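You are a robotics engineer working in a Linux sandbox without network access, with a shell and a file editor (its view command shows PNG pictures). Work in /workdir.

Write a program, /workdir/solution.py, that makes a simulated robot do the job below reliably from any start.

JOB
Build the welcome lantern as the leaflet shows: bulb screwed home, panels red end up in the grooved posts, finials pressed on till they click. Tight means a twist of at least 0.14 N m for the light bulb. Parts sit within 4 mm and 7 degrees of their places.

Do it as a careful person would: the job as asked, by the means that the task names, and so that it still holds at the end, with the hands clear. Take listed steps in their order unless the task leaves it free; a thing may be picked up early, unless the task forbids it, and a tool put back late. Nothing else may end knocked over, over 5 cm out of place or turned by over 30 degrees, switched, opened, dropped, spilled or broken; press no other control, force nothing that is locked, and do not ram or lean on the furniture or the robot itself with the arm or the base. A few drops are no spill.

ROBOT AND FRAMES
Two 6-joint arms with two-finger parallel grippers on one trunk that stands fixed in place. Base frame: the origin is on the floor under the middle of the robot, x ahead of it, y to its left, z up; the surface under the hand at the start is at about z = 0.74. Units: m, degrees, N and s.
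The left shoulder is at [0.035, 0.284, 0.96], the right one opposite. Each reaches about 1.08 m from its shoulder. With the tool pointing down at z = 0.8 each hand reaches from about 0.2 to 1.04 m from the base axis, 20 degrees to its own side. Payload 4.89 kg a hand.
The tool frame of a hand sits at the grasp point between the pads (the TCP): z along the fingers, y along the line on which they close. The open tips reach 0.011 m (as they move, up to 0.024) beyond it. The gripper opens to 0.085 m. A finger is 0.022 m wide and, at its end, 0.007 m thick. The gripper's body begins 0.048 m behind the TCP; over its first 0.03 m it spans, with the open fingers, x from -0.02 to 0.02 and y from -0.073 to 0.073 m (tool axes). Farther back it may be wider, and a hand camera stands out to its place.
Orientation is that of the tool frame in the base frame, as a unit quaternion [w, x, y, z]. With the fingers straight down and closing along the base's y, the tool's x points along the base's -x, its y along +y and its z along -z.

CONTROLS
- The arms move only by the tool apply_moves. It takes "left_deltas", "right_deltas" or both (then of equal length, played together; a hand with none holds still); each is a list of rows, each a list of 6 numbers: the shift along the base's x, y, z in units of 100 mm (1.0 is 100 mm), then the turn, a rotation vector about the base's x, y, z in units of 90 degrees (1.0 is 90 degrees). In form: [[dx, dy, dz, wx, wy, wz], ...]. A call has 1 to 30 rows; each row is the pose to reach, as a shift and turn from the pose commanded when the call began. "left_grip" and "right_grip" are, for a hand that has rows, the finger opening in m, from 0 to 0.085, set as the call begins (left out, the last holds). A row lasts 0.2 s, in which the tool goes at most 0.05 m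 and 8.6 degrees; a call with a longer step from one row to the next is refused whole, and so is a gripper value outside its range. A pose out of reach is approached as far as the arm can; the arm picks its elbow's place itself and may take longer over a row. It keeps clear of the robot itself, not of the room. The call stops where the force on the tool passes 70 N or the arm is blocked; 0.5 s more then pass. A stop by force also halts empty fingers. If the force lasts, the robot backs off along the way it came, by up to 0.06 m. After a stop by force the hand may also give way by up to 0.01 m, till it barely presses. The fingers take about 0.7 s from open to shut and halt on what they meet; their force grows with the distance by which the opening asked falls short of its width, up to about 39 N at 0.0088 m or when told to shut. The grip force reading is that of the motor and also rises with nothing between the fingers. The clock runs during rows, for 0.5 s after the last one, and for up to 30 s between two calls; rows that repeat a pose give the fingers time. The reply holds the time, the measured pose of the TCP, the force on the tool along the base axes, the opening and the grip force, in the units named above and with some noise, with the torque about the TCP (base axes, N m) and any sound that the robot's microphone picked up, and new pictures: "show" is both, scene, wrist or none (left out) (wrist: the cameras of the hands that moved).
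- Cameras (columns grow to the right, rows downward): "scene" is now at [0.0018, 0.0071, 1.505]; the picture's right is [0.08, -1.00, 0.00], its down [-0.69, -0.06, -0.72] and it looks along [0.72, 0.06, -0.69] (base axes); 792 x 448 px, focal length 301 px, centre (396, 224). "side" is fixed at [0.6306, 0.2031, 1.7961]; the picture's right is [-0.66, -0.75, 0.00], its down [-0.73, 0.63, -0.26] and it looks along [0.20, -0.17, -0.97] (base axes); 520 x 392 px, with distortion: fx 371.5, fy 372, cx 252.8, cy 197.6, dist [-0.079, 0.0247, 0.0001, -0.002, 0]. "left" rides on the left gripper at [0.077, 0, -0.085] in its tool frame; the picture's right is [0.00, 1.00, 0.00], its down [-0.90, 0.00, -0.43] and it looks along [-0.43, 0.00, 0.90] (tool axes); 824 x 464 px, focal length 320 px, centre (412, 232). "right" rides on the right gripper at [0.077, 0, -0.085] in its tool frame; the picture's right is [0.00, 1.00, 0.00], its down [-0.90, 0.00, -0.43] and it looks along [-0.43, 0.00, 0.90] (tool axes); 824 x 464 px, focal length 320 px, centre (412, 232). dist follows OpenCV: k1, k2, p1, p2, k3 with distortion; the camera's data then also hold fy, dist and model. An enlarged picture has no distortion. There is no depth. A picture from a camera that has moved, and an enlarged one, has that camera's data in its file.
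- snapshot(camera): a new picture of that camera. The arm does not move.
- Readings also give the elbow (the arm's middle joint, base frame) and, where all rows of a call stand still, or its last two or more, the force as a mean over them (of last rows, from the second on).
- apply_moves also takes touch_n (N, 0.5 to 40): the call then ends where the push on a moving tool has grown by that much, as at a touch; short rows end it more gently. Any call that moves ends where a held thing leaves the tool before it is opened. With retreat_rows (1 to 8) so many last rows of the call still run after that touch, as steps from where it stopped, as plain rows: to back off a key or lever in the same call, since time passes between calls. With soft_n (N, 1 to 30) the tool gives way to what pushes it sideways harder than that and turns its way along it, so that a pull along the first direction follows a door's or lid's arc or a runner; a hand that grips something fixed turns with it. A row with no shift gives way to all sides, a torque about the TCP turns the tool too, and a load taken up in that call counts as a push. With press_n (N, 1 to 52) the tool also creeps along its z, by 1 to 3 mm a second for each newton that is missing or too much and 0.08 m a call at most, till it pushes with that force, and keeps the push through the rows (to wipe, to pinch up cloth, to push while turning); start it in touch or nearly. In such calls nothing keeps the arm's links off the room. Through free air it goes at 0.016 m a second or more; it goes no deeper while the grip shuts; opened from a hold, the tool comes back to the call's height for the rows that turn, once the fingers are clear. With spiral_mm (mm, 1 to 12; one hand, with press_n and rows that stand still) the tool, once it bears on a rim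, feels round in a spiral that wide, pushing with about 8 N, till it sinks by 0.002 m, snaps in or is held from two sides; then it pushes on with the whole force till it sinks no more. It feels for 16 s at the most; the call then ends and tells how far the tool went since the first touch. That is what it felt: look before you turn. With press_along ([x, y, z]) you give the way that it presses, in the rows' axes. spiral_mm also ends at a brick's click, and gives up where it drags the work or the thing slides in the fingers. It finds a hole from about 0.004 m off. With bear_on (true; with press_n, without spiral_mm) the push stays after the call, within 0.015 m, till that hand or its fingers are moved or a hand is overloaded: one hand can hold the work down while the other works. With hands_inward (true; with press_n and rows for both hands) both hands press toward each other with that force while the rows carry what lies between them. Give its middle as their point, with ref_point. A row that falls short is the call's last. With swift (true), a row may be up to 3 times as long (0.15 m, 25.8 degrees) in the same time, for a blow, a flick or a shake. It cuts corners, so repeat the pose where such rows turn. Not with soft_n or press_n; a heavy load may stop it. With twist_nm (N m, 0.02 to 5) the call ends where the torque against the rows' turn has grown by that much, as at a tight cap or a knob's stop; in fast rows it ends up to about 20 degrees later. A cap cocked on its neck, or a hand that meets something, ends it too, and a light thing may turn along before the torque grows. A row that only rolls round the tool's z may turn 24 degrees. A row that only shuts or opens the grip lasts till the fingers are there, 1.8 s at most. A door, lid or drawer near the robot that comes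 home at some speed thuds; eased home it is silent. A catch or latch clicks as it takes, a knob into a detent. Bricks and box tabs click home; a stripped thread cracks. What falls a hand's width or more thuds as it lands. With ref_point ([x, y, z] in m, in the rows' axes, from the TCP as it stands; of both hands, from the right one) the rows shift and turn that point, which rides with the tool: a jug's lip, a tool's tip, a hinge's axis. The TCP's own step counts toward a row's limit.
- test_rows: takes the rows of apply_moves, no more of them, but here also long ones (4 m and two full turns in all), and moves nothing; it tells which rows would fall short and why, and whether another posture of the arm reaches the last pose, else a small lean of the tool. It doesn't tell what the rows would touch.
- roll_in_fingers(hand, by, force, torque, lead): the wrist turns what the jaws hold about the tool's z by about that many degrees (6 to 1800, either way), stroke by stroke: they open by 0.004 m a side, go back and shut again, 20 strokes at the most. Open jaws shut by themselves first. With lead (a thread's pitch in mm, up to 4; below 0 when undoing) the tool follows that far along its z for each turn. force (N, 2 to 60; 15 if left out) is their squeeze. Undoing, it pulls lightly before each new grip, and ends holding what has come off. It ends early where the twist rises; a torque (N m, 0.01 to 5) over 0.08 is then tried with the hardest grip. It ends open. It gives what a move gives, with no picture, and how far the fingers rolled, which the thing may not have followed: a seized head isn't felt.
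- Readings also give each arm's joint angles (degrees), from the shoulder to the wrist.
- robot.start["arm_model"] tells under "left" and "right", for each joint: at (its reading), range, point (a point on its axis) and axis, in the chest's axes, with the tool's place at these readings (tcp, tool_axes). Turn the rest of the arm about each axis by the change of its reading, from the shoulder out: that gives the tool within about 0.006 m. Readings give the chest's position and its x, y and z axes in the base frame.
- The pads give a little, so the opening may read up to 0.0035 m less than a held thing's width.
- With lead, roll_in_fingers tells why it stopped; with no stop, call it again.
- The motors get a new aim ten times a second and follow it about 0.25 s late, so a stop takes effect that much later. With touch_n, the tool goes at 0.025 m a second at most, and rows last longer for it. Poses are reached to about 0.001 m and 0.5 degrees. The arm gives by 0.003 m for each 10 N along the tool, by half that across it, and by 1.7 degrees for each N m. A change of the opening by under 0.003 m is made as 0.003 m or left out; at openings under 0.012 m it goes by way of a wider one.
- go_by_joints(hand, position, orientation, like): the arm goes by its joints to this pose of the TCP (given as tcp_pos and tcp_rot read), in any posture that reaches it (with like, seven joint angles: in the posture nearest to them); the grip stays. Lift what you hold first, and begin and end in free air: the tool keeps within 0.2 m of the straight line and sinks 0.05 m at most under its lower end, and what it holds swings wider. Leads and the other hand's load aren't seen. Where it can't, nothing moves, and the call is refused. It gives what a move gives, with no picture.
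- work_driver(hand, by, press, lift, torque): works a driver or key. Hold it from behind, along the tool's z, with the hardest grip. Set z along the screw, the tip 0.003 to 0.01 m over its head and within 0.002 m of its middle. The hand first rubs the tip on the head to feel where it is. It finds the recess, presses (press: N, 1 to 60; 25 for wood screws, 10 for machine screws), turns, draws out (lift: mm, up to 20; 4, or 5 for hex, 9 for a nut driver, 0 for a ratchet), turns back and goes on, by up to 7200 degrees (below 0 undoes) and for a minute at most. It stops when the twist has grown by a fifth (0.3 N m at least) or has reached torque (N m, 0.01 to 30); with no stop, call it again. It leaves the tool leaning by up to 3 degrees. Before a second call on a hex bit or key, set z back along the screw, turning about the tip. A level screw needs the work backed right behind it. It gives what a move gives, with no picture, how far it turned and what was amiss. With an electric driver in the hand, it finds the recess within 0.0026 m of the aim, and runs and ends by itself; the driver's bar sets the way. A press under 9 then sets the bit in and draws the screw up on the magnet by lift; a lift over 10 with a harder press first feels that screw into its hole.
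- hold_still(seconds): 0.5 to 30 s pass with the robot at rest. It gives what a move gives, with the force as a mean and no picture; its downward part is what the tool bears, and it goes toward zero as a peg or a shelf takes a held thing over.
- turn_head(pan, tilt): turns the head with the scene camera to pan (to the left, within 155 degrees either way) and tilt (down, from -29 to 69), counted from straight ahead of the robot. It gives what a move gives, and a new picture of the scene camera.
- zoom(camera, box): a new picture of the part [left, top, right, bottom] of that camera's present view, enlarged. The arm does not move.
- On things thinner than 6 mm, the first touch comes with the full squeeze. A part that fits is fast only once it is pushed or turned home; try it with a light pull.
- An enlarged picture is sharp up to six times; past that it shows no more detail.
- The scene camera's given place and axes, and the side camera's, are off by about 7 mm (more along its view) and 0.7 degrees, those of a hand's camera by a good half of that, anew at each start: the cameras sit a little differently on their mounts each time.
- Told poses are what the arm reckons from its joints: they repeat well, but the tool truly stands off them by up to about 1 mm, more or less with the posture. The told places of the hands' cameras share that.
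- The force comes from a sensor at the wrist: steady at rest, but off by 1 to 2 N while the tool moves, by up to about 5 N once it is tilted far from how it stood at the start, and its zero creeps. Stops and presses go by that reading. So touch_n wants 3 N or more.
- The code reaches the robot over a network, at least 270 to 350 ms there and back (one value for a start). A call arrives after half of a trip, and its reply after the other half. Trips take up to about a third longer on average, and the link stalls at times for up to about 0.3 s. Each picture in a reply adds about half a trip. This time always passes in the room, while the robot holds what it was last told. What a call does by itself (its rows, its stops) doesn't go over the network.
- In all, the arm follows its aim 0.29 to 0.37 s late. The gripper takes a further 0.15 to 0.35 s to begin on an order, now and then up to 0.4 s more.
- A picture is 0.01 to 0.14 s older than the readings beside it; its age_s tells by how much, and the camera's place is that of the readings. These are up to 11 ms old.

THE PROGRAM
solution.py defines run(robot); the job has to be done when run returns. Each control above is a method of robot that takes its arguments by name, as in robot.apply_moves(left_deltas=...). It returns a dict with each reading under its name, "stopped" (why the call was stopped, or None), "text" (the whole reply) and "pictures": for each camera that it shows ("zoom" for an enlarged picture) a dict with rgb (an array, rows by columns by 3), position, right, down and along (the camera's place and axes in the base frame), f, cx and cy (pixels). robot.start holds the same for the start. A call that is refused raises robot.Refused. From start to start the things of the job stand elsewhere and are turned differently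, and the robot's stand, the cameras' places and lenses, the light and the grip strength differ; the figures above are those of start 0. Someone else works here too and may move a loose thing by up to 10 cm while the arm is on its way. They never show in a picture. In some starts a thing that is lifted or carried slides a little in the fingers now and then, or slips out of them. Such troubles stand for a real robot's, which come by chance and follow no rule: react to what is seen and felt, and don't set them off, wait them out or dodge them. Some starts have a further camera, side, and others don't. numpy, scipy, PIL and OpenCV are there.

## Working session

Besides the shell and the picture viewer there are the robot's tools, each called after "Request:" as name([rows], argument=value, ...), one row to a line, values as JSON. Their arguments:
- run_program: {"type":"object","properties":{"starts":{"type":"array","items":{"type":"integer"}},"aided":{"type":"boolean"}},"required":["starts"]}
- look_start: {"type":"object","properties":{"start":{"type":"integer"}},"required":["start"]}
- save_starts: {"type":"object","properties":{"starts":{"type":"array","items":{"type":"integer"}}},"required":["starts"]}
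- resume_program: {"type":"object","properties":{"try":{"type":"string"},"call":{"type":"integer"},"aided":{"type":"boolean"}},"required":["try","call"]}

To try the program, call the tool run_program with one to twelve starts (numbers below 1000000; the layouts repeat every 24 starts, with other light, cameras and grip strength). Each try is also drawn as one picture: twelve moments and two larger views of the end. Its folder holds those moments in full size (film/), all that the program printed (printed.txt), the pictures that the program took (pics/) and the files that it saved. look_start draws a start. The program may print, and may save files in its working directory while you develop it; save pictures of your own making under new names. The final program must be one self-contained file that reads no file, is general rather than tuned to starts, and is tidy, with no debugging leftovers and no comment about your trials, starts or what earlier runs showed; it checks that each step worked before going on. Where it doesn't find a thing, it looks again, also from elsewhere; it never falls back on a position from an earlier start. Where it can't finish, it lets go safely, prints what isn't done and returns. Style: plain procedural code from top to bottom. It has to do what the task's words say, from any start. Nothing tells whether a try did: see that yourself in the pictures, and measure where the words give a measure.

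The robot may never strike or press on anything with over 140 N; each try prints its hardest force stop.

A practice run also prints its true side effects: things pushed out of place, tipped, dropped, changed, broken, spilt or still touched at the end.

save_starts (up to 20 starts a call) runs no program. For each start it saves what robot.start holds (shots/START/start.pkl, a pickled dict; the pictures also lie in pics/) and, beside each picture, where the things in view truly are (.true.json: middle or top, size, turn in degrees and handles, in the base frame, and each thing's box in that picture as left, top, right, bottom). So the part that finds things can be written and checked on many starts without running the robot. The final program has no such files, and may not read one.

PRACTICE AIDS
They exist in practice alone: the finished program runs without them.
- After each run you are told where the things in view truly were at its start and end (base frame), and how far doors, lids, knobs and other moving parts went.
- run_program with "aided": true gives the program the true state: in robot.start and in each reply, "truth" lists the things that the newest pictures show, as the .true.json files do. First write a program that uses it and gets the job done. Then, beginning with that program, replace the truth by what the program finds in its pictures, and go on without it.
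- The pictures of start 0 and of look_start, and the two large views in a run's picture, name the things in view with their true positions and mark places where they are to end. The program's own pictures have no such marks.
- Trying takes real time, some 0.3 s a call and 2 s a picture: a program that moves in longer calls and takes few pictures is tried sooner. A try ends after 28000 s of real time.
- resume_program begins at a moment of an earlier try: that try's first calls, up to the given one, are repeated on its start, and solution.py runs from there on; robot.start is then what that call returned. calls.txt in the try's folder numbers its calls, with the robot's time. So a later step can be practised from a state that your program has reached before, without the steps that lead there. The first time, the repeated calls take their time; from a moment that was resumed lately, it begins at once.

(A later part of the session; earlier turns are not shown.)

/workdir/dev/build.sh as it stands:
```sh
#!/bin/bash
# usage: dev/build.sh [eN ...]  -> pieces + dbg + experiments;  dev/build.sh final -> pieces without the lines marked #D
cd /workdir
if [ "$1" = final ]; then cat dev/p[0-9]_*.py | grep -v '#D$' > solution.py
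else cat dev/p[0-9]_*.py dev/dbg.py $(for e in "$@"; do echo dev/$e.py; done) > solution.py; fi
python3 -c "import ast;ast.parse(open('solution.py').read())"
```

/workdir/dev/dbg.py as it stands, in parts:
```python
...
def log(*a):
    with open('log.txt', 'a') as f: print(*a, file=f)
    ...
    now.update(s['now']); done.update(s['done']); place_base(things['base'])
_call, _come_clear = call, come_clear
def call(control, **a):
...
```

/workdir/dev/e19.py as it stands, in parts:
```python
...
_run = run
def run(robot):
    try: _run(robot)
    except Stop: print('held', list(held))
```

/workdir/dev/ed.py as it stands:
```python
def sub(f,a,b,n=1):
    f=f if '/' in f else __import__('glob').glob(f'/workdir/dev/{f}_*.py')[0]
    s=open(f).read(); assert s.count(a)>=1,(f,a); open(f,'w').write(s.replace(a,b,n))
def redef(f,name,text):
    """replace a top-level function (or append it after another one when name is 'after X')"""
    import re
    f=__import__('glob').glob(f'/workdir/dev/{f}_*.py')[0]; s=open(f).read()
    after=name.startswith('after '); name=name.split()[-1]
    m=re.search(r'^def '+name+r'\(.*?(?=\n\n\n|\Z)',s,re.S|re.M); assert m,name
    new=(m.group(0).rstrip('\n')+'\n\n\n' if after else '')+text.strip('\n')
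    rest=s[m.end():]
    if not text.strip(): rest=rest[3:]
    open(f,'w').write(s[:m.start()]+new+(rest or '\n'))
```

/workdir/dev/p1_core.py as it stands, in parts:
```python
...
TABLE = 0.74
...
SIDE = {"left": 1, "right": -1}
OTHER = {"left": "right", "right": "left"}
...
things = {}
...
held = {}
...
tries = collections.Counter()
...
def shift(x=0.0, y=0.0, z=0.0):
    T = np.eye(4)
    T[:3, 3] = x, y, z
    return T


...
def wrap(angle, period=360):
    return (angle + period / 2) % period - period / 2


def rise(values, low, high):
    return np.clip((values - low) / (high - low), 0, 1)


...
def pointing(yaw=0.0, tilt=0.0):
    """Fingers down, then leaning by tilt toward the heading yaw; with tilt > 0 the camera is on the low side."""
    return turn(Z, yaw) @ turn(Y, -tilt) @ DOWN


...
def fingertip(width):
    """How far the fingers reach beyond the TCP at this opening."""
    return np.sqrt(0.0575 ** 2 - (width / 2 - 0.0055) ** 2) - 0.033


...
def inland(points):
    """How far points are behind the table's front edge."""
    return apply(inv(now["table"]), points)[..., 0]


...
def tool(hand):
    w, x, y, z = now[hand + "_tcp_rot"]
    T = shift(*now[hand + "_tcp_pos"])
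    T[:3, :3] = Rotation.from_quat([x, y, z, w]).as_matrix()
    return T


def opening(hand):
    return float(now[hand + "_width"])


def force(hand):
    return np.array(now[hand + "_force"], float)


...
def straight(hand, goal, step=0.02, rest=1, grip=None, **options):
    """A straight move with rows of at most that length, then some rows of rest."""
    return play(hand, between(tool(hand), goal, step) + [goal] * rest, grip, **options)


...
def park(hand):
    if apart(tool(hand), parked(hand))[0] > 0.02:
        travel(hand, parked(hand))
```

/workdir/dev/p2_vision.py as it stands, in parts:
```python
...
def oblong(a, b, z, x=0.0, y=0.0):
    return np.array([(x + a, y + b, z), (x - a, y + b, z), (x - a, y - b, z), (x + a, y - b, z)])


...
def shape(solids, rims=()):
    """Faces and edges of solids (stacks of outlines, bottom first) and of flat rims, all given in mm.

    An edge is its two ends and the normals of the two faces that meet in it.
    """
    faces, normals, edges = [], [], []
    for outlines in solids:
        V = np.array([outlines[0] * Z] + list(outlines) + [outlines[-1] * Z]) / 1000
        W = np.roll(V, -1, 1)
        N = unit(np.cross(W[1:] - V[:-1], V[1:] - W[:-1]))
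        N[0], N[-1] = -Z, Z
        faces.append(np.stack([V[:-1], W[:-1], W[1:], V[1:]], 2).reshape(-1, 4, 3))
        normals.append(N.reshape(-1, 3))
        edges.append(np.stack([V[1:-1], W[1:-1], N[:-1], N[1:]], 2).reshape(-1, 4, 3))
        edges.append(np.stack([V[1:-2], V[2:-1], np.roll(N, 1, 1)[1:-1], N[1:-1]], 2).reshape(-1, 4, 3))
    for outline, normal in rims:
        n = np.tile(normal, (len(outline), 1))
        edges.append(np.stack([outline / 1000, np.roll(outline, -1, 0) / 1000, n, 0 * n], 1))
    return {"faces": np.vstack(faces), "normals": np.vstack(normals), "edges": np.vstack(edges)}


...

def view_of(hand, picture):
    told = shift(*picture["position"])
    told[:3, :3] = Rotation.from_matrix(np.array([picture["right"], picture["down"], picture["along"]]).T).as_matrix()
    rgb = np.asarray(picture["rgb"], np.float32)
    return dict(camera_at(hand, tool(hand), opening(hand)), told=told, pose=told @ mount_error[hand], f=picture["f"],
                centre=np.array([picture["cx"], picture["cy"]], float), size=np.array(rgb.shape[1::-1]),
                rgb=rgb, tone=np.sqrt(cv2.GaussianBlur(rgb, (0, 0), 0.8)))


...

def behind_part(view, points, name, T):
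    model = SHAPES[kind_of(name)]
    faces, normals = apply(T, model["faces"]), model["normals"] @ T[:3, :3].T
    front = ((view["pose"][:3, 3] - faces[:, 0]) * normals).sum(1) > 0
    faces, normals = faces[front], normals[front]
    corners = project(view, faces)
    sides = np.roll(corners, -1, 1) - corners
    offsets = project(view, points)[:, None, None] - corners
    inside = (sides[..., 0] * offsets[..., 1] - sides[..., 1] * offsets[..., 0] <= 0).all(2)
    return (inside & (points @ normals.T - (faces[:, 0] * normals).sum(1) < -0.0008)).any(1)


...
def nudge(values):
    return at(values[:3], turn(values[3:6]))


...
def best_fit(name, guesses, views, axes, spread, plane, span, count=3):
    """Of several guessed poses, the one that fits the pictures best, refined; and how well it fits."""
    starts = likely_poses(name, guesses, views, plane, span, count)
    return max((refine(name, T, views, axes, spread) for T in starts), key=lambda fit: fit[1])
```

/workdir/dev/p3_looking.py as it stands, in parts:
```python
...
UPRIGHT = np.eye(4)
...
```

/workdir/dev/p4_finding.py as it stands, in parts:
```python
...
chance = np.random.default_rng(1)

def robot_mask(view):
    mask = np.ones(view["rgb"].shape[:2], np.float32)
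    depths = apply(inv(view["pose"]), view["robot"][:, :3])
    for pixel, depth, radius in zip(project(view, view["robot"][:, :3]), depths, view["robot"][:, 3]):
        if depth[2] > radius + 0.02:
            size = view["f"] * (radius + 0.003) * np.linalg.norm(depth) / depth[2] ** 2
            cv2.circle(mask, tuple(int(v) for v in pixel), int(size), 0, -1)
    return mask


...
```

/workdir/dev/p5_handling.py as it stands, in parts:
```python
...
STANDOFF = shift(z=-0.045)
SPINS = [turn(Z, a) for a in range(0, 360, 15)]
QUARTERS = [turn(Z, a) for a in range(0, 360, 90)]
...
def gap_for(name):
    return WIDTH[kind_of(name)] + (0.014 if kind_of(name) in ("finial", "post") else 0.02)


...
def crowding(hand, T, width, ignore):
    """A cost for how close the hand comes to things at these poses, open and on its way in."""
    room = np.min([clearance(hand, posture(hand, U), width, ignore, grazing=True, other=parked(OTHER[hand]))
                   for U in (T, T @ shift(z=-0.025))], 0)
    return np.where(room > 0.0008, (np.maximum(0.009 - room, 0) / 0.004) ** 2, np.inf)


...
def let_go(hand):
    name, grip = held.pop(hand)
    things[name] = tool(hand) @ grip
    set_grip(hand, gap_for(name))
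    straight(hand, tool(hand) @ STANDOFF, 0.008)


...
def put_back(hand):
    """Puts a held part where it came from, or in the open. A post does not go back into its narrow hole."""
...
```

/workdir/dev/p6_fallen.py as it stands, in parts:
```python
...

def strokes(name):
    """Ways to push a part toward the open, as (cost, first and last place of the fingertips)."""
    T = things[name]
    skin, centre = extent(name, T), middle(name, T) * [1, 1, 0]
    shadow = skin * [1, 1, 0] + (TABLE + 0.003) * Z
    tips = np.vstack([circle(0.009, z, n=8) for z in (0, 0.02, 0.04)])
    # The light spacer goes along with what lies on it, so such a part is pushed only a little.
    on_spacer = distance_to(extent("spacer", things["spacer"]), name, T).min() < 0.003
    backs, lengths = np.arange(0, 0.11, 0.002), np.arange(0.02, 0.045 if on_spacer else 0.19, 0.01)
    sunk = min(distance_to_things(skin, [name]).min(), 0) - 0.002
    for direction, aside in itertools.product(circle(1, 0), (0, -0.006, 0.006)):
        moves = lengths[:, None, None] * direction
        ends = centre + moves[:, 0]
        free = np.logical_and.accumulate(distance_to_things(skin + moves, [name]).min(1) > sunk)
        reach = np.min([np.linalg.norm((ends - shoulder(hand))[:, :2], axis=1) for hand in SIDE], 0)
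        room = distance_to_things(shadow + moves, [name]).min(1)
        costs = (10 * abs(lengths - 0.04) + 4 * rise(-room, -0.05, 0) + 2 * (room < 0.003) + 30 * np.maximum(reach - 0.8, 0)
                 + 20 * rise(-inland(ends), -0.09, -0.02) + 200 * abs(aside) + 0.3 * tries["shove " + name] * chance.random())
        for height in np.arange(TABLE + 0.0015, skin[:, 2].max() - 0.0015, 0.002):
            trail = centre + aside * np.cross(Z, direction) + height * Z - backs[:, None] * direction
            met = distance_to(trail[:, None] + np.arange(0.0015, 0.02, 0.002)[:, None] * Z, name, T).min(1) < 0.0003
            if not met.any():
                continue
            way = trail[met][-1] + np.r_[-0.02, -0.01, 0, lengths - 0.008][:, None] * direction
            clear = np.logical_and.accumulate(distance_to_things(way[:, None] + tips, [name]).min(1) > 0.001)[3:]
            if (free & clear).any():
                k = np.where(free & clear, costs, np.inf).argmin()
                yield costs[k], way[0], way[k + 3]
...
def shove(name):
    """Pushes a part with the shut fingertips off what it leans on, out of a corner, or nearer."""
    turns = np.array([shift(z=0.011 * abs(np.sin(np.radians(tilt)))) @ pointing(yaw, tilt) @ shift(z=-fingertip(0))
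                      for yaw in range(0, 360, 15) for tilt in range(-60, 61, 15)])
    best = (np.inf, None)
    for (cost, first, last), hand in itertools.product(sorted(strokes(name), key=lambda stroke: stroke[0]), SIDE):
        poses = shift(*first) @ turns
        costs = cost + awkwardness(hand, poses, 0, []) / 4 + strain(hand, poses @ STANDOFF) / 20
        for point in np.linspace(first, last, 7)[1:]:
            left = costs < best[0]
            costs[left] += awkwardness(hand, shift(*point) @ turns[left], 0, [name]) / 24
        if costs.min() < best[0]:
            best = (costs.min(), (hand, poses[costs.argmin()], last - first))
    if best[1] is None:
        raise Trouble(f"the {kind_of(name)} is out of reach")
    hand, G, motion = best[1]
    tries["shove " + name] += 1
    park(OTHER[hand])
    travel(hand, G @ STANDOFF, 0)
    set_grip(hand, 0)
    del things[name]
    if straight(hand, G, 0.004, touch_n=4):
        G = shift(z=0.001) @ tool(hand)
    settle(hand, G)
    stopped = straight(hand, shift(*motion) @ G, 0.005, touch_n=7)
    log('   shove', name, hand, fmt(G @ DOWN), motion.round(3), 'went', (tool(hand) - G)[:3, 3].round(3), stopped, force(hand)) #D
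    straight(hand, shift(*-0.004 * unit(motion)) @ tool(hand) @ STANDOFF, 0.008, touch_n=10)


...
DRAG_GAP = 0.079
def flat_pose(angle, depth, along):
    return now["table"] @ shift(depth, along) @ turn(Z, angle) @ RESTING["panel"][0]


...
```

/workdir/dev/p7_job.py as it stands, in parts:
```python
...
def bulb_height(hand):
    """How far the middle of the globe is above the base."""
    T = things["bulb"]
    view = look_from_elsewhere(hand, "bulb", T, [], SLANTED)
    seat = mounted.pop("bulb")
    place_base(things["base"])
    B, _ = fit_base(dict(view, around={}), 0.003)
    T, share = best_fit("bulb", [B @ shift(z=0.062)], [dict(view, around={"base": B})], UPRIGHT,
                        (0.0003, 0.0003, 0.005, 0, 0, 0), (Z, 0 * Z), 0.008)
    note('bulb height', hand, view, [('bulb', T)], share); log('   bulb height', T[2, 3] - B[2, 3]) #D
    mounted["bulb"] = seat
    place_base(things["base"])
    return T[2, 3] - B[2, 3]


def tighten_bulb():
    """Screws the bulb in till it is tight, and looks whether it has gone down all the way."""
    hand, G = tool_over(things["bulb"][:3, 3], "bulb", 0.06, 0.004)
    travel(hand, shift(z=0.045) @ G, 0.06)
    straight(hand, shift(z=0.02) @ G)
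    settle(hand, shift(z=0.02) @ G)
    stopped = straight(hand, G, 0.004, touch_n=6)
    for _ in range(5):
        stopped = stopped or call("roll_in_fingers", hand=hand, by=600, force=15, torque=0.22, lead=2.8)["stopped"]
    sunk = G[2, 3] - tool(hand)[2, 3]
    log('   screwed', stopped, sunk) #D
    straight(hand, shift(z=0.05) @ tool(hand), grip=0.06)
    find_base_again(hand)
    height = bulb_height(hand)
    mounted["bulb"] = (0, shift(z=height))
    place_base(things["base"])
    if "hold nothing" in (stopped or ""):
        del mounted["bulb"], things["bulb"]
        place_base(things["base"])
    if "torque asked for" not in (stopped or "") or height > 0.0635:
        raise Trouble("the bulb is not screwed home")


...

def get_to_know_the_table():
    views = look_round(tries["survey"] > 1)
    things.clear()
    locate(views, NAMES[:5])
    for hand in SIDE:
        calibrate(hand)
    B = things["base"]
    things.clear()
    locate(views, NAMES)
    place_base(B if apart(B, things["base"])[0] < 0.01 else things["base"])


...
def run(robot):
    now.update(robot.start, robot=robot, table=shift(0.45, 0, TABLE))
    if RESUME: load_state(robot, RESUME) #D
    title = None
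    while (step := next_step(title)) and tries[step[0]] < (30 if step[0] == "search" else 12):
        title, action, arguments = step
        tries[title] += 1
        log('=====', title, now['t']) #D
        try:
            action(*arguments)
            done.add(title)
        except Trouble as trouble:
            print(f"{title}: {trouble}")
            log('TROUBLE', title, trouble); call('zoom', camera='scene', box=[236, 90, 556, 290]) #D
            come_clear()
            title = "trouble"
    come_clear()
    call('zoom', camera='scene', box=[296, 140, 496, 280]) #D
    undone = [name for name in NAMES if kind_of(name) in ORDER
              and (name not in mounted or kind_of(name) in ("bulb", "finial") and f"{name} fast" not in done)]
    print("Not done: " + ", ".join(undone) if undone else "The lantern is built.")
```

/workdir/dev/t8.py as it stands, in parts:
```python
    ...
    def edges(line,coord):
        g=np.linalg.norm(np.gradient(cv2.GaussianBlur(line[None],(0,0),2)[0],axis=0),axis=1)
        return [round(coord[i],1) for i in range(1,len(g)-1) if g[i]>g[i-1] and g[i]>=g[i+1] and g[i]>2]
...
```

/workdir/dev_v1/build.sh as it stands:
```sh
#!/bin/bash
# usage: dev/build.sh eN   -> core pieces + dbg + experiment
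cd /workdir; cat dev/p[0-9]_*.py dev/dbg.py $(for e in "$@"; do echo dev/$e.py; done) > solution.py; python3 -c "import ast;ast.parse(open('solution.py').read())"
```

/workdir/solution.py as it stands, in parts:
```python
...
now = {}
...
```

```bash
cd /workdir; cat > dev/lint.py <<'E'
import ast,builtins,re
src=open('/workdir/solution.py').read(); tree=ast.parse(src)
loads={n.id for n in ast.walk(tree) if isinstance(n,ast.Name) and isinstance(n.ctx,ast.Load)}
top=set()
for n in tree.body:
    if isinstance(n,(ast.FunctionDef,ast.ClassDef)): top.add(n.name)
    elif isinstance(n,(ast.Import,ast.ImportFrom)): top|={(a.asname or a.name) for a in n.names}
    elif isinstance(n,ast.Assign): top|={m.id for t in n.targets for m in ast.walk(t) if isinstance(m,ast.Name)}
print('unused top',sorted(top-loads))
for f in tree.body:
    if isinstance(f,ast.FunctionDef):
        st={n.id for n in ast.walk(f) if isinstance(n,ast.Name) and isinstance(n.ctx,ast.Store)}|{n.arg for n in ast.walk(f) if isinstance(n,ast.arg)}|{n.name for n in ast.walk(f) if isinstance(n,(ast.FunctionDef,ast.ExceptHandler)) and n is not f and n.name}
        ld={n.id for n in ast.walk(f) if isinstance(n,ast.Name) and not isinstance(n.ctx,ast.Store)}
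        if st-ld-{'_'}: print('unused in',f.name,st-ld-{'_'})
        if ld-st-top-set(dir(builtins)): print('UNDEFINED in',f.name,ld-st-top-set(dir(builtins)))
import collections
print(collections.Counter(re.findall(r'''now(?:\[|\.get\()["']([a-z ]+)["']''',src)))
print('long',[(i+1,len(l)) for i,l in enumerate(src.split('\n')) if len(l)>125]); print('nodoc',[f.name for f in tree.body if isinstance(f,ast.FunctionDef) and not ast.get_docstring(f) and f.end_lineno-f.lineno>5])
E
dev/build.sh final; python3 dev/lint.py; sed -n '1,39p;135,252p' dev/p4_finding.py; sed -n 123,138p dev/p2_vision.py
```

```text
unused top ['force', 'run']
unused in shove {'stopped'}
unused in bulb_height {'share'}
unused in tighten_bulb {'sunk'}
Counter({'table': 5, 'clicked': 5, 'table top': 4, 'base was': 3, 'robot': 2, 'turn': 2, 'taken from': 2, 'held width': 1, 'text': 1})
long [(525, 133), (744, 127), (1321, 130), (1527, 126), (1808, 126), (1886, 127), (1895, 129), (1920, 126), (1923, 136), (1981, 135)]
nodoc ['view_of', 'behind_part', 'robot_mask', 'get_to_know_the_table', 'run']


# ---------------------------------------------------------------- finding things by their colours

def lattice(xs, ys, zs):
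    return np.array(list(itertools.product(xs, ys, zs)), float)


def border(a, b, z, n=6):
    corners = oblong(a, b, z)
    return np.vstack([np.linspace(p, q, n, endpoint=False) for p, q in zip(corners, np.roll(corners, -1, 0))])


def ball(radius, z=0.0):
    return np.vstack([circle(radius * np.cos(a), z + radius * np.sin(a), n=n) for a, n in ((-0.8, 5), (0, 8), (0.8, 5))])


# What marks each kind: colours that are (weight above zero) or are not to be seen at points of its own frame, in mm.
MARKS = {
    "leaflet": [("paper", 1, lattice([0], np.linspace(-200, 200, 11), [10, 60, 120])),
                ("paper", -0.5, lattice([0], np.linspace(-200, 200, 11), [-10])),
                ("paper", -0.5, lattice([0], [-222, 222], [10, 60, 120]))],
    "base": [("wood", 0.5, border(68, 68, -2)), ("wood", 0.5, border(32, 32, -2, 3)), ("wood", -0.5, border(88, 88, -8))],
    "frame": [("wood", 0.5, border(69, 69, -2)), ("wood", 0.5, border(48, 48, -2)),
              ("wood", -0.3, border(85, 85, -4)), ("wood", -0.3, border(28, 28, -4, 3))],
    "spacer": [("pine", 1, lattice(np.linspace(-30, 30, 7), [-3, 3], [5]))],
    "post rack": [("pine", 0.7, border(28, 118, 20, 8)), ("wood", 0.4, lattice([0], np.arange(-100, 101, 10), [70, 130])),
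                  ("pine", -0.5, border(46, 136, 12, 8))],
    "panel rack": [("silk", 0.6, lattice([-35, 0, 35], [-75, -25, 25, 75], [115, 50])), ("pine", 0.6, border(54, 94, 22, 8)),
                   ("pine", -0.5, border(71, 111, 10, 8))],
    "post": [("wood", 0.8, lattice([-6, 6], [-6, 6], np.linspace(-124, -6, 8))),
             ("pine", 0.3, np.vstack([lattice([-4, 4], [-4, 4], [-139]), lattice([0], [0], [7, 12])])),
             ("wood", -0.3, lattice([-18, 18], [-18, 18], np.linspace(-120, -10, 5)))],
    "panel": [("red", 0.5, lattice([-38, -15, 15, 38], [0], [-12, -32, -44])),
              ("blue", 0.5, lattice([-38, -15, 15, 38], [0], [-56, -80, -102]))],
    "ring": [("brass", 1, np.vstack([circle(21, z, n=12) for z in (3, 11)])),
             ("brass", -0.4, circle(37, 7)), ("brass", -0.2, circle(4, 9, n=4))],
    "bulb": [("white", 1, np.vstack([ball(13), circle(5, -22, n=4)])), ("white", -0.7, ball(34))],
    "finial": [("brass", 1, np.vstack([circle(4, z, n=4) for z in (4, 12, 19)])), ("brass", -0.7, ball(25, 12))],
def likeness(kind, views):
    """A function that tells, for poses, how well a thing of this kind there would explain the colours."""
    ballots = {colour: votes(views, colour) for colour, _, _ in MARKS[kind]}
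    return lambda poses: sum(weight * evidence(ballots[colour], placed(poses, points / 1000)).mean(1)
                             for colour, weight, points in MARKS[kind])


def improve(kind, merit, poses, spread, rounds=14):
    """A random search that starts from the best of these poses; spread gives its first steps (shift, turn)."""
    centre = np.array(BULK[kind][0][0])
    for k in range(rounds):
        parents = poses[np.argsort(-merit(poses))[:max(3, 30 - 3 * k)]]
        poses = np.repeat(parents, 240 // len(parents), 0)
        steps = chance.normal(size=(len(poses), 6)) * spread * 0.82 ** k
        centres = placed(poses, centre[None])[:, 0] + steps[:, :3]
        poses[:, :3, :3] = Rotation.from_rotvec(steps[:, 3:], degrees=True).as_matrix() @ poses[:, :3, :3]
        poses[:, :3, 3] = centres - poses[:, :3, :3] @ centre
        poses = np.concatenate([parents, poses])
    merits = merit(poses)
    return poses[merits.argmax()], merits.max()


def hot_spots(kind, colour, views, heights, count):
    """The points over the table, at one of these heights, where a colour of this kind is densest."""
    size = np.median(BULK[kind][0][1])
    ballots = votes(views, colour)
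    density = [(evidence(ballots, PLAN + h * Z) - 0.25) * now["table top"] for h in heights]
    density = np.array([cv2.GaussianBlur(np.maximum(d, 0), (0, 0), size * 150) for d in density])
    spots = []
    for _ in range(count):
        level, row, column = np.unravel_index(density.argmax(), density.shape)
        spots.append(PLAN[row, column] + heights[level] * Z)
        density[:, np.linalg.norm(PLAN - PLAN[row, column], axis=2) < size + 0.03] = 0
    return spots


def seats(kind):
    """The poses in which the racks and the lantern may hold a part."""
    poses = [things["base"] @ T for _, T in free_places(kind)] if kind in PLACES and now.get("turn") == kind else []
    if kind == "post":
        poses += [things["post rack"] @ shift(0, y, 0.152) for y in (-0.1, -0.05, 0, 0.05, 0.1)]
    if kind == "panel":
        poses += [things["panel rack"] @ shift(0, y, 0.133) for y in (-0.075, -0.025, 0.025, 0.075)]
    return poses


def vacant(kind, T):
    return all(np.linalg.norm(middle(name, U) - middle(kind, T)) > 0.015
               for name, U in things.items() if kind_of(name) == kind)


def unsteadiness(kind, poses):
    """How far poses are from ones in which a thing could rest: it sinks into others, or lacks support on one side."""
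    def gaps(points):
        return np.minimum(distance_to_things(points), distance_to_table(points))

    core = np.vstack([points for _, weight, points in MARKS[kind] if weight > 0]) / 1000
    skin = placed(poses, extent(kind, UPRIGHT))
    outward = (skin - placed(poses, middle(kind, UPRIGHT)[None])) @ circle(1, 0, n=6).T
    lacking = (gaps(skin)[..., None] + np.maximum(-outward, 0)).min(1).max(1)
    return 0.6 * rise(-gaps(placed(poses, core[::len(core) // 12])), 0.001, 0.006).mean(1) + 0.2 * rise(lacking, 0.004, 0.04)


def stray_poses(kind, views, merit):
    """Poses that explain the colours well, at any height and slant, with their merits."""
    size = np.median(BULK[kind][0][1])
    for colour, marks in {colour: points / 1000 for colour, weight, points in MARKS[kind] if weight > 0}.items():
        spots = hot_spots(kind, colour, views, np.arange(0.01, 0.2, 0.012), 3)
        for spot, rest in itertools.product(spots, [RESTING[kind][0], UPRIGHT, None]):
            poses = np.tile(UPRIGHT, (900, 1, 1))
            poses[:, :3, :3] = Rotation.random(900, chance).as_matrix() if rest is None else (
                Rotation.from_euler("z", chance.uniform(0, 2 * np.pi, (900, 1))).as_matrix() @ rest[:3, :3])
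            poses = at(spot - placed(poses, marks)[np.arange(900), chance.integers(len(marks), size=900)], poses)
            tilt = 12 * (rest is None)
            T, value = improve(kind, merit, poses, np.array([size / 6 + 0.006] * 3 + [tilt, tilt, 12]), 16)
            yield T, value - (0.05 if rest is None else 0.025), True


def candidates(kind, views, anyhow):
    """Likely poses of a thing, best first, as (pose, merit, whether it rests otherwise than in a seat or on the table)."""
    colours = likeness(kind, views)

    def merit(poses):
        return colours(poses) - unsteadiness(kind, poses)

    level = np.array([np.median(BULK[kind][0][1]) / 4 + 0.003] * 2 + [0, 0, 0, 8])
    found = [(T, colours(T[None])[0] + 0.05, False) for T in seats(kind) if vacant(kind, T)]
    colour, _, marks = MARKS[kind][0]
    for rank, rest in enumerate(RESTING[kind][:1] if kind == "frame" and not anyhow else RESTING[kind]):
        for spot in hot_spots(kind, colour, views, [apply(rest, marks[0] / 1000)[2]], 5):
            T, value = improve(kind, merit, np.array([shift(*spot[:2], TABLE) @ S @ rest for S in SPINS]), level)
            found.append((T, value - 0.03 * rank, False))
    if anyhow:
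        found += stray_poses(kind, views, merit)
    return sorted(found, key=lambda f: -f[1])


def find(name, views, anyhow):
    """The likeliest pose of a thing, or None. For large things and lost ones the edges have a say beside the colours."""
    kind = kind_of(name)
    found = [f for f in candidates(kind, views, anyhow) if f[1] > (0.27 if anyhow else 0.35)]
    if not found or not anyhow and kind not in LARGE_THINGS:
        if found: log('  found', name, fmt(found[0][0]), 'merit %.2f' % found[0][1], nearest_truth(name, found[0][0], views)) #D
        return found[0][0] if found else None
    sights, tested, best = [dict(view, around=scenery()) for view in views], [], (-1, None)
    for T, merit, askew in found:
        if any(apart(T, U)[0] < 0.006 and lean(inv(T) @ U) < 7 for U in tested):
            continue
        tested.append(T)
        spread = (0.004, 0.004, 0.004 * askew, 4 * askew, 4 * askew, 4)
        T, share = best_fit(name, lookalikes(name, T, askew), sights, UPRIGHT, spread, (X, Y), 0.008, 10)
        doubts = sum(np.linalg.norm(middle(name, T) - middle(other, U)) < 0.006 for other, U in doubted if kind_of(other) == kind)
        log('    cand', name, fmt(T), 'merit %.2f share %.2f' % (merit, share), doubts, nearest_truth(name, T, views)) #D
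        best = max(best, (merit + share - 0.1 * doubts, T), key=lambda b: b[0])
        if len(tested) == (6 if anyhow else 1):
            break
    log('  found', name, fmt(best[1]), 'score %.2f' % best[0], nearest_truth(name, best[1], views)) #D
    return best[1]
    return view["pose"][:3, 3] + rays * (z - view["pose"][2, 3]) / np.minimum(rays[..., 2:], -0.05)


def take_picture(hand, points=None, margin=0.012):
    """A picture of the hand's camera: whole, or enlarged to these points and a margin round them."""
    if points is None:
        return view_of(hand, call("snapshot", camera=hand)["pictures"][hand])
    camera = camera_at(hand, tool(hand))
    size, margin = camera["size"], max(margin, 0.052 - np.ptp(points, axis=0).max() / 2)
    pixels = project(camera, np.vstack([points + margin * d for d in np.vstack([np.eye(3), -np.eye(3)])]))
    low, high = np.clip(pixels.min(0), 0, size), np.clip(pixels.max(0), 0, size)
    half = size / 2 * np.clip(((high - low) / size).max(), 1 / 5, 0.98)
    middle = np.clip((low + high) / 2, half, size - half)
    box = [float(v) for v in np.r_[middle - half, middle + half]]
    return view_of(hand, call("zoom", camera=hand, box=box)["pictures"]["zoom"])
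```

```bash
cd /workdir && python3 - <<'E'
exec(open('dev/ed.py').read())
redef('p1','force','')
open('dev/dbg.py','a').write('def force(hand):\n    return np.array(now[hand + "_force"], float)\n')
sub('p6','''    stopped = straight(hand, shift(*motion) @ G''','''    straight(hand, shift(*motion) @ G''')
sub('p6',".round(3), stopped, force(hand)) #D",".round(3), now['stopped'], force(hand)) #D")
sub('p7','''    T, share = best_fit("bulb", [B @ shift(z=0.062)], [dict(view, around={"base": B})], UPRIGHT,
                        (0.0003''','''    T, _ = best_fit("bulb", [B @ shift(z=0.062)], [dict(view, around={"base": B})], UPRIGHT,
                    (0.0003''')
sub('p7',"[('bulb', T)], share);","[('bulb', T)], _);")
sub('p7','''    sunk = G[2, 3] - tool(hand)[2, 3]
    log('   screwed', stopped, sunk) #D''','''    log('   screwed', stopped, G[2, 3] - tool(hand)[2, 3]) #D''')
sub('p2','''    middle = np.clip((low + high) / 2, half, size - half)
    box = [float(v) for v in np.r_[middle - half, middle + half]]''','''    centre = np.clip((low + high) / 2, half, size - half)
    box = [float(v) for v in np.r_[centre - half, centre + half]]''')
sub('p2','''    for outline, normal in rims:
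        n = np.tile(normal, (len(outline), 1))
        edges.append(np.stack([outline / 1000, np.roll(outline, -1, 0) / 1000, n, 0 * n], 1))''','''    for rim, normal in rims:
        n = np.tile(normal, (len(rim), 1))
        edges.append(np.stack([rim / 1000, np.roll(rim, -1, 0) / 1000, n, 0 * n], 1))''')
redef('p7','come_clear','''
def feel_along(hand, goal):
    """A gentle straight move that goes as far as it can."""
    with contextlib.suppress(Trouble):
        straight(hand, goal, 0.006, touch_n=5 if hand in held else 10)


def come_clear():
    """Puts back what a hand holds, or else lowers it onto what is under it, and draws both hands away."""
    for hand in SIDE:
        if hand not in held and opening(hand) < 0.08 and tool(hand)[2, 3] < TABLE + 0.35:
            feel_along(hand, shift(z=0.01) @ tool(hand) @ STANDOFF)
    for hand, (name, _) in list(held.items()):
        with contextlib.suppress(Trouble):
            park(OTHER[hand])
            put_back(hand)
        if hand in held:
            feel_along(hand, shift(z=-0.25) @ tool(hand))
        if hand in held:
            with contextlib.suppress(Trouble):
                let_go(hand)
            del things[name]
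    for hand in SIDE:
        try:
            park(hand)
        except Trouble:
            feel_along(hand, shift(z=0.02) @ tool(hand) @ STANDOFF)
''')
sub('p7','except Trouble as trouble:\n            print','except (Trouble, LookupError, ValueError) as trouble:\n            if not isinstance(trouble, Trouble): log(__import__("traceback").format_exc()) #D\n            print')
sub('p7','''def get_to_know_the_table():
''','''def get_to_know_the_table():
    """Finds the large things, calibrates both hands' cameras on the base, and then finds everything."""
''')
sub('p7','''def run(robot):
''','''def run(robot):
    """Takes the steps in the leaflet's order. After a trouble it comes clear, looks round anew and tries again."""
''')
sub('p2','''def view_of(hand, picture):
''','''def view_of(hand, picture):
    """A picture together with its camera."""
''')
sub('p2','''def behind_part(view, points, name, T):
''','''def behind_part(view, points, name, T):
    """Which points the named part at T hides from the camera."""
''')
sub('p4','''def robot_mask(view):
''','''def robot_mask(view):
    """One where the view is not blocked by the robot itself."""
''')
E
dev/build.sh final; python3 dev/lint.py; awk 'length>120 {print FILENAME":"FNR": "$0}' dev/p[0-9]*.py | grep -v '#D$' | cut -c5-150 | wc -l;  awk 'length>125 {print FILENAME":"FNR": "$0}' dev/p[0-9]*.py | grep -v '#D$'
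```

```text
unused top ['run']
Counter({'table': 5, 'clicked': 5, 'table top': 4, 'base was': 3, 'robot': 2, 'turn': 2, 'taken from': 2, 'held width': 1, 'text': 1})
long [(521, 133), (742, 127), (1320, 130), (1526, 126), (1807, 126), (1885, 127), (1894, 129), (1919, 126), (1922, 136), (1980, 135)]
nodoc []
41
dev/p2_vision.py:65:     "spacer": shape([[oblong(a, b, 0, x), oblong(a, b, z, x)] for a, b, z, x in ((53, 6, 5, 0), (5, 60, 14, -58), (5, 60, 14, 58))]),
dev/p2_vision.py:286:         return {name: F @ nudge(values) @ rest}, [dict(view, pose=shift(*d) @ view["pose"]) for view, d in zip(views, offsets)]
dev/p4_finding.py:247:         doubts = sum(np.linalg.norm(middle(name, T) - middle(other, U)) < 0.006 for other, U in doubted if kind_of(other) == kind)
dev/p5_handling.py:128:                 cost = total[batch] + crowding(hand, ends[batch], gap_for(name), [name, "base"] if kind == "ring" else [name])
dev/p6_fallen.py:22:                  + 20 * rise(-inland(ends), -0.09, -0.02) + 200 * abs(aside) + 0.3 * tries["shove " + name] * chance.random())
dev/p6_fallen.py:101:         cost = 1 + far + 2 * rise(-any_gap, -0.012, 0) + 2 * rise(-gap, -0.02, 0) + 60 * rise(-gap, -0.004, 0) + 1500 * overlap
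dev/p6_fallen.py:110:     grips = [offered @ shift(z=-0.012) @ S @ pointing(0, tilt) @ shift(z=-0.016) for S in QUARTERS[::2] for tilt in (0, -22, 22)]
dev/p6_fallen.py:135:     feet = [shift(x, y) @ S for x in (0, -0.015, 0.015, -0.035, 0.035) for y in (0, -0.015, 0.015, -0.03, 0.03, -0.048, 0.048)
dev/p6_fallen.py:138:     choices = [(face @ F, face @ F @ shift(z=0.011 * abs(np.sin(np.radians(tilt)))) @ pointing(0, tilt) @ shift(z=-fingertip(DRAG_GAP)),
dev/p6_fallen.py:198:     goals = [(flat_pose(angle, depth, y) @ S, abs(wrap(angle - 180)) / 90) for y in np.arange(-0.55, 0.56, 0.05) for S in QUARTERS[::2]
```

```bash
cd /workdir && python3 - <<'E'
exec(open('dev/ed.py').read())
sub('p2','''shape([[oblong(a, b, 0, x), oblong(a, b, z, x)] for a, b, z, x in''','''shape([[oblong(a, b, 0, x), oblong(a, b, z, x)]
                     for a, b, z, x in''')
sub('p2','''        return {name: F @ nudge(values) @ rest}, [dict(view, pose=shift(*d) @ view["pose"]) for view, d in zip(views, offsets)]
''','''        cameras = [dict(view, pose=shift(*d) @ view["pose"]) for view, d in zip(views, offsets)]
        return {name: F @ nudge(values) @ rest}, cameras
''')
sub('p4','''< 0.006 for other, U in doubted if''','''< 0.006
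                     for other, U in doubted if''')
sub('p5','''                cost = total[batch] + crowding(hand, ends[batch], gap_for(name), [name, "base"] if kind == "ring" else [name])
''','''                ignore = [name, "base"] if kind == "ring" else [name]
                cost = total[batch] + crowding(hand, ends[batch], gap_for(name), ignore)
''')
sub('p6','''        costs = (10 * abs(lengths - 0.04) + 4 * rise(-room, -0.05, 0) + 2 * (room < 0.003) + 30 * np.maximum(reach - 0.8, 0)
                 + 20 * rise(-inland(ends), -0.09, -0.02) + 200 * abs(aside) + 0.3 * tries["shove " + name] * chance.random())
''','''        costs = (10 * abs(lengths - 0.04) + 4 * rise(-room, -0.05, 0) + 2 * (room < 0.003)
                 + 30 * np.maximum(reach - 0.8, 0) + 20 * rise(-inland(ends), -0.09, -0.02)
                 + 200 * abs(aside) + 0.3 * tries["shove " + name] * chance.random())
''')
sub('p6','''        cost = 1 + far + 2 * rise(-any_gap, -0.012, 0) + 2 * rise(-gap, -0.02, 0) + 60 * rise(-gap, -0.004, 0) + 1500 * overlap
''','''        cost = (1 + far + 2 * rise(-any_gap, -0.012, 0) + 2 * rise(-gap, -0.02, 0) + 60 * rise(-gap, -0.004, 0)
                + 1500 * overlap)
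''')
sub('p6','''shift(z=-0.016) for S in QUARTERS[::2] for tilt''','''shift(z=-0.016)
             for S in QUARTERS[::2] for tilt''')
sub('p6','''    feet = [shift(x, y) @ S for x in (0, -0.015, 0.015, -0.035, 0.035) for y in (0, -0.015, 0.015, -0.03, 0.03, -0.048, 0.048)
            for S in SPINS[::2]]''','''    feet = [shift(x, y) @ S for x in (0, -0.015, 0.015, -0.035, 0.035)
            for y in (0, -0.015, 0.015, -0.03, 0.03, -0.048, 0.048) for S in SPINS[::2]]''')
sub('p6','''    choices = [(face @ F, face @ F @ shift(z=0.011 * abs(np.sin(np.radians(tilt)))) @ pointing(0, tilt) @ shift(z=-fingertip(DRAG_GAP)),
                (tilt / 25) ** 2 + 400 * (F[:2, 3] ** 2).sum()) for F in feet for tilt in range(-45, 46, 15)]''','''    choices = [(face @ F, face @ F @ on_fingertips(0, tilt, DRAG_GAP), (tilt / 25) ** 2 + 400 * (F[:2, 3] ** 2).sum())
               for F in feet for tilt in range(-45, 46, 15)]''')
sub('p6','''    turns = np.array([shift(z=0.011 * abs(np.sin(np.radians(tilt)))) @ pointing(yaw, tilt) @ shift(z=-fingertip(0))
                      for yaw in range(0, 360, 15) for tilt in range(-60, 61, 15)])''','''    turns = np.array([on_fingertips(yaw, tilt, 0) for yaw in range(0, 360, 15) for tilt in range(-60, 61, 15)])''')
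sub('p6','''def strokes(name):''','''def on_fingertips(yaw, tilt, width):
    """The tool pose in which the fingertips, at this opening, stand on the origin."""
    return shift(z=0.011 * abs(np.sin(np.radians(tilt)))) @ pointing(yaw, tilt) @ shift(z=-fingertip(width))


def strokes(name):''')
sub('p6','''    goals = [(flat_pose(angle, depth, y) @ S, abs(wrap(angle - 180)) / 90) for y in np.arange(-0.55, 0.56, 0.05) for S in QUARTERS[::2]
''','''    goals = [(flat_pose(angle, depth, y) @ S, abs(wrap(angle - 180)) / 90)
             for y in np.arange(-0.55, 0.56, 0.05) for S in QUARTERS[::2]
''')
E
dev/build.sh final; python3 dev/lint.py; dev/par.sh dev/sim.py 0 3 | cut -c1-200; dev/par.sh dev/t27.py finial:1:6 ring:2:6 | cut -c1-200; sed -i "s/^DROP = .*/DROP = {'panel': 0.4, 'post': 0.25, 'frame': 0.3, 'bulb': 0.25, 'ring': 0.3, 'finial': 0.3}/" dev/e15.py; dev/build.sh e15; cp -r dev /tmp/dev_bak7
```

```text
unused top ['run']
Counter({'table': 5, 'clicked': 5, 'table top': 4, 'base was': 3, 'robot': 2, 'turn': 2, 'taken from': 2, 'held width': 1, 'text': 1})
long []
nodoc []
0 ok aside ['base', 'bulb', 'finial 2'] unreach 0 16s
3 ok aside ['ring', 'base', 'bulb', 'finial 4'] unreach 0 16s
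Traceback (most recent call last):
  File "/workdir/dev/t27.py", line 38, in <module>
    try: mount(name)
         ~~~~~^^^^^^
  File "/workdir/dev/p5_handling.py", line 391, in mount
    return rescue_panel(name) if kind == "panel" else lay_aside(name, lantern)
                                                      ~~~~~~~~~^^^^^^^^^^^^^^^
  File "/workdir/dev/p5_handling.py", line 267, in lay_aside
    shove(name)
    ~~~~~^^^^^^
  File "/workdir/dev/t27.py", line 6, in shove
    T=things[name]; _shove(name); m=np.array(list(map(float,LOG[-1].split('[')[1].split(']')[0].split())))
                    ~~~~~~^^^^^^
  File "/workdir/dev/p6_fallen.py", line 67, in shove
    log('   shove', name, hand, fmt(G @ DOWN), motion.round(3), 'went', (tool(hand) - G)[:3, 3].round(3), now['stopped'], force(hand)) #D
                                                                                                          ~~~^^^^^^^^^^^
KeyError: 'stopped'
ring:2:6 {'ok ': 6} 4s
```

```bash
cd /workdir && ls dev runs | head -120 && cat dev/build.sh
```

```text
dev:
build.sh
dbg.py
e1.py
e10.py
e11.py
e12.py
e13.py
e14.py
e15.py
e16.py
e17.py
e18.py
e19.py
e2.py
e3.py
e4.py
e5.py
e6.py
e7.py
e8.py
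e9.py
ecommon.py
ed.py
fit0.py
k0l.npy
k0r.npy
layouts.pkl
lib0.py
lint.py
lost.py
m1.py
m2.py
m3.py
m4.py
m5.py
mklay.py
mo.py
off.py
p1_core.py
p2_vision.py
p3_looking.py
p4_finding.py
p5_handling.py
p6_fallen.py
p7_job.py
par.sh
sim.py
sz.py
t1.py
t10.py
t11.py
t12.py
t13.py
t14.py
t15.py
t16.py
t17.py
t18.py
t19.py
t2.py
t20.py
t21.py
t22.py
t23.py
t24.py
t25.py
t26.py
t27.py
t28.py
t29.py
t3.py
t30.py
t31.py
t4.py
t5.py
t6.py
t7.py
t8.py
t9.py

runs:
002_start0
003_start0
004_start0
005_start0
006_start24
006_start25
006_start26
006_start27
006_start28
006_start29
007_start0
008_start0
009_start0
010_start0
011_start0
012_start0
013_start0
014_start0
014_start1
015_start0
015_start1
016_start1
017_start24
017_start25
017_start26
017_start27
017_start28
017_start29
017_start30
017_start31
017_start32
017_start33
017_start34
017_start35
018_start1
018_start2
018_start3
018_start4
#!/bin/bash
# usage: dev/build.sh [eN ...]  -> pieces + dbg + experiments;  dev/build.sh final -> pieces without the lines marked #D
cd /workdir
if [ "$1" = final ]; then cat dev/p[0-9]_*.py | grep -v '#D$' > solution.py
else cat dev/p[0-9]_*.py dev/dbg.py $(for e in "$@"; do echo dev/$e.py; done) > solution.py; fi
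python3 -c "import ast;ast.parse(open('solution.py').read())"
```

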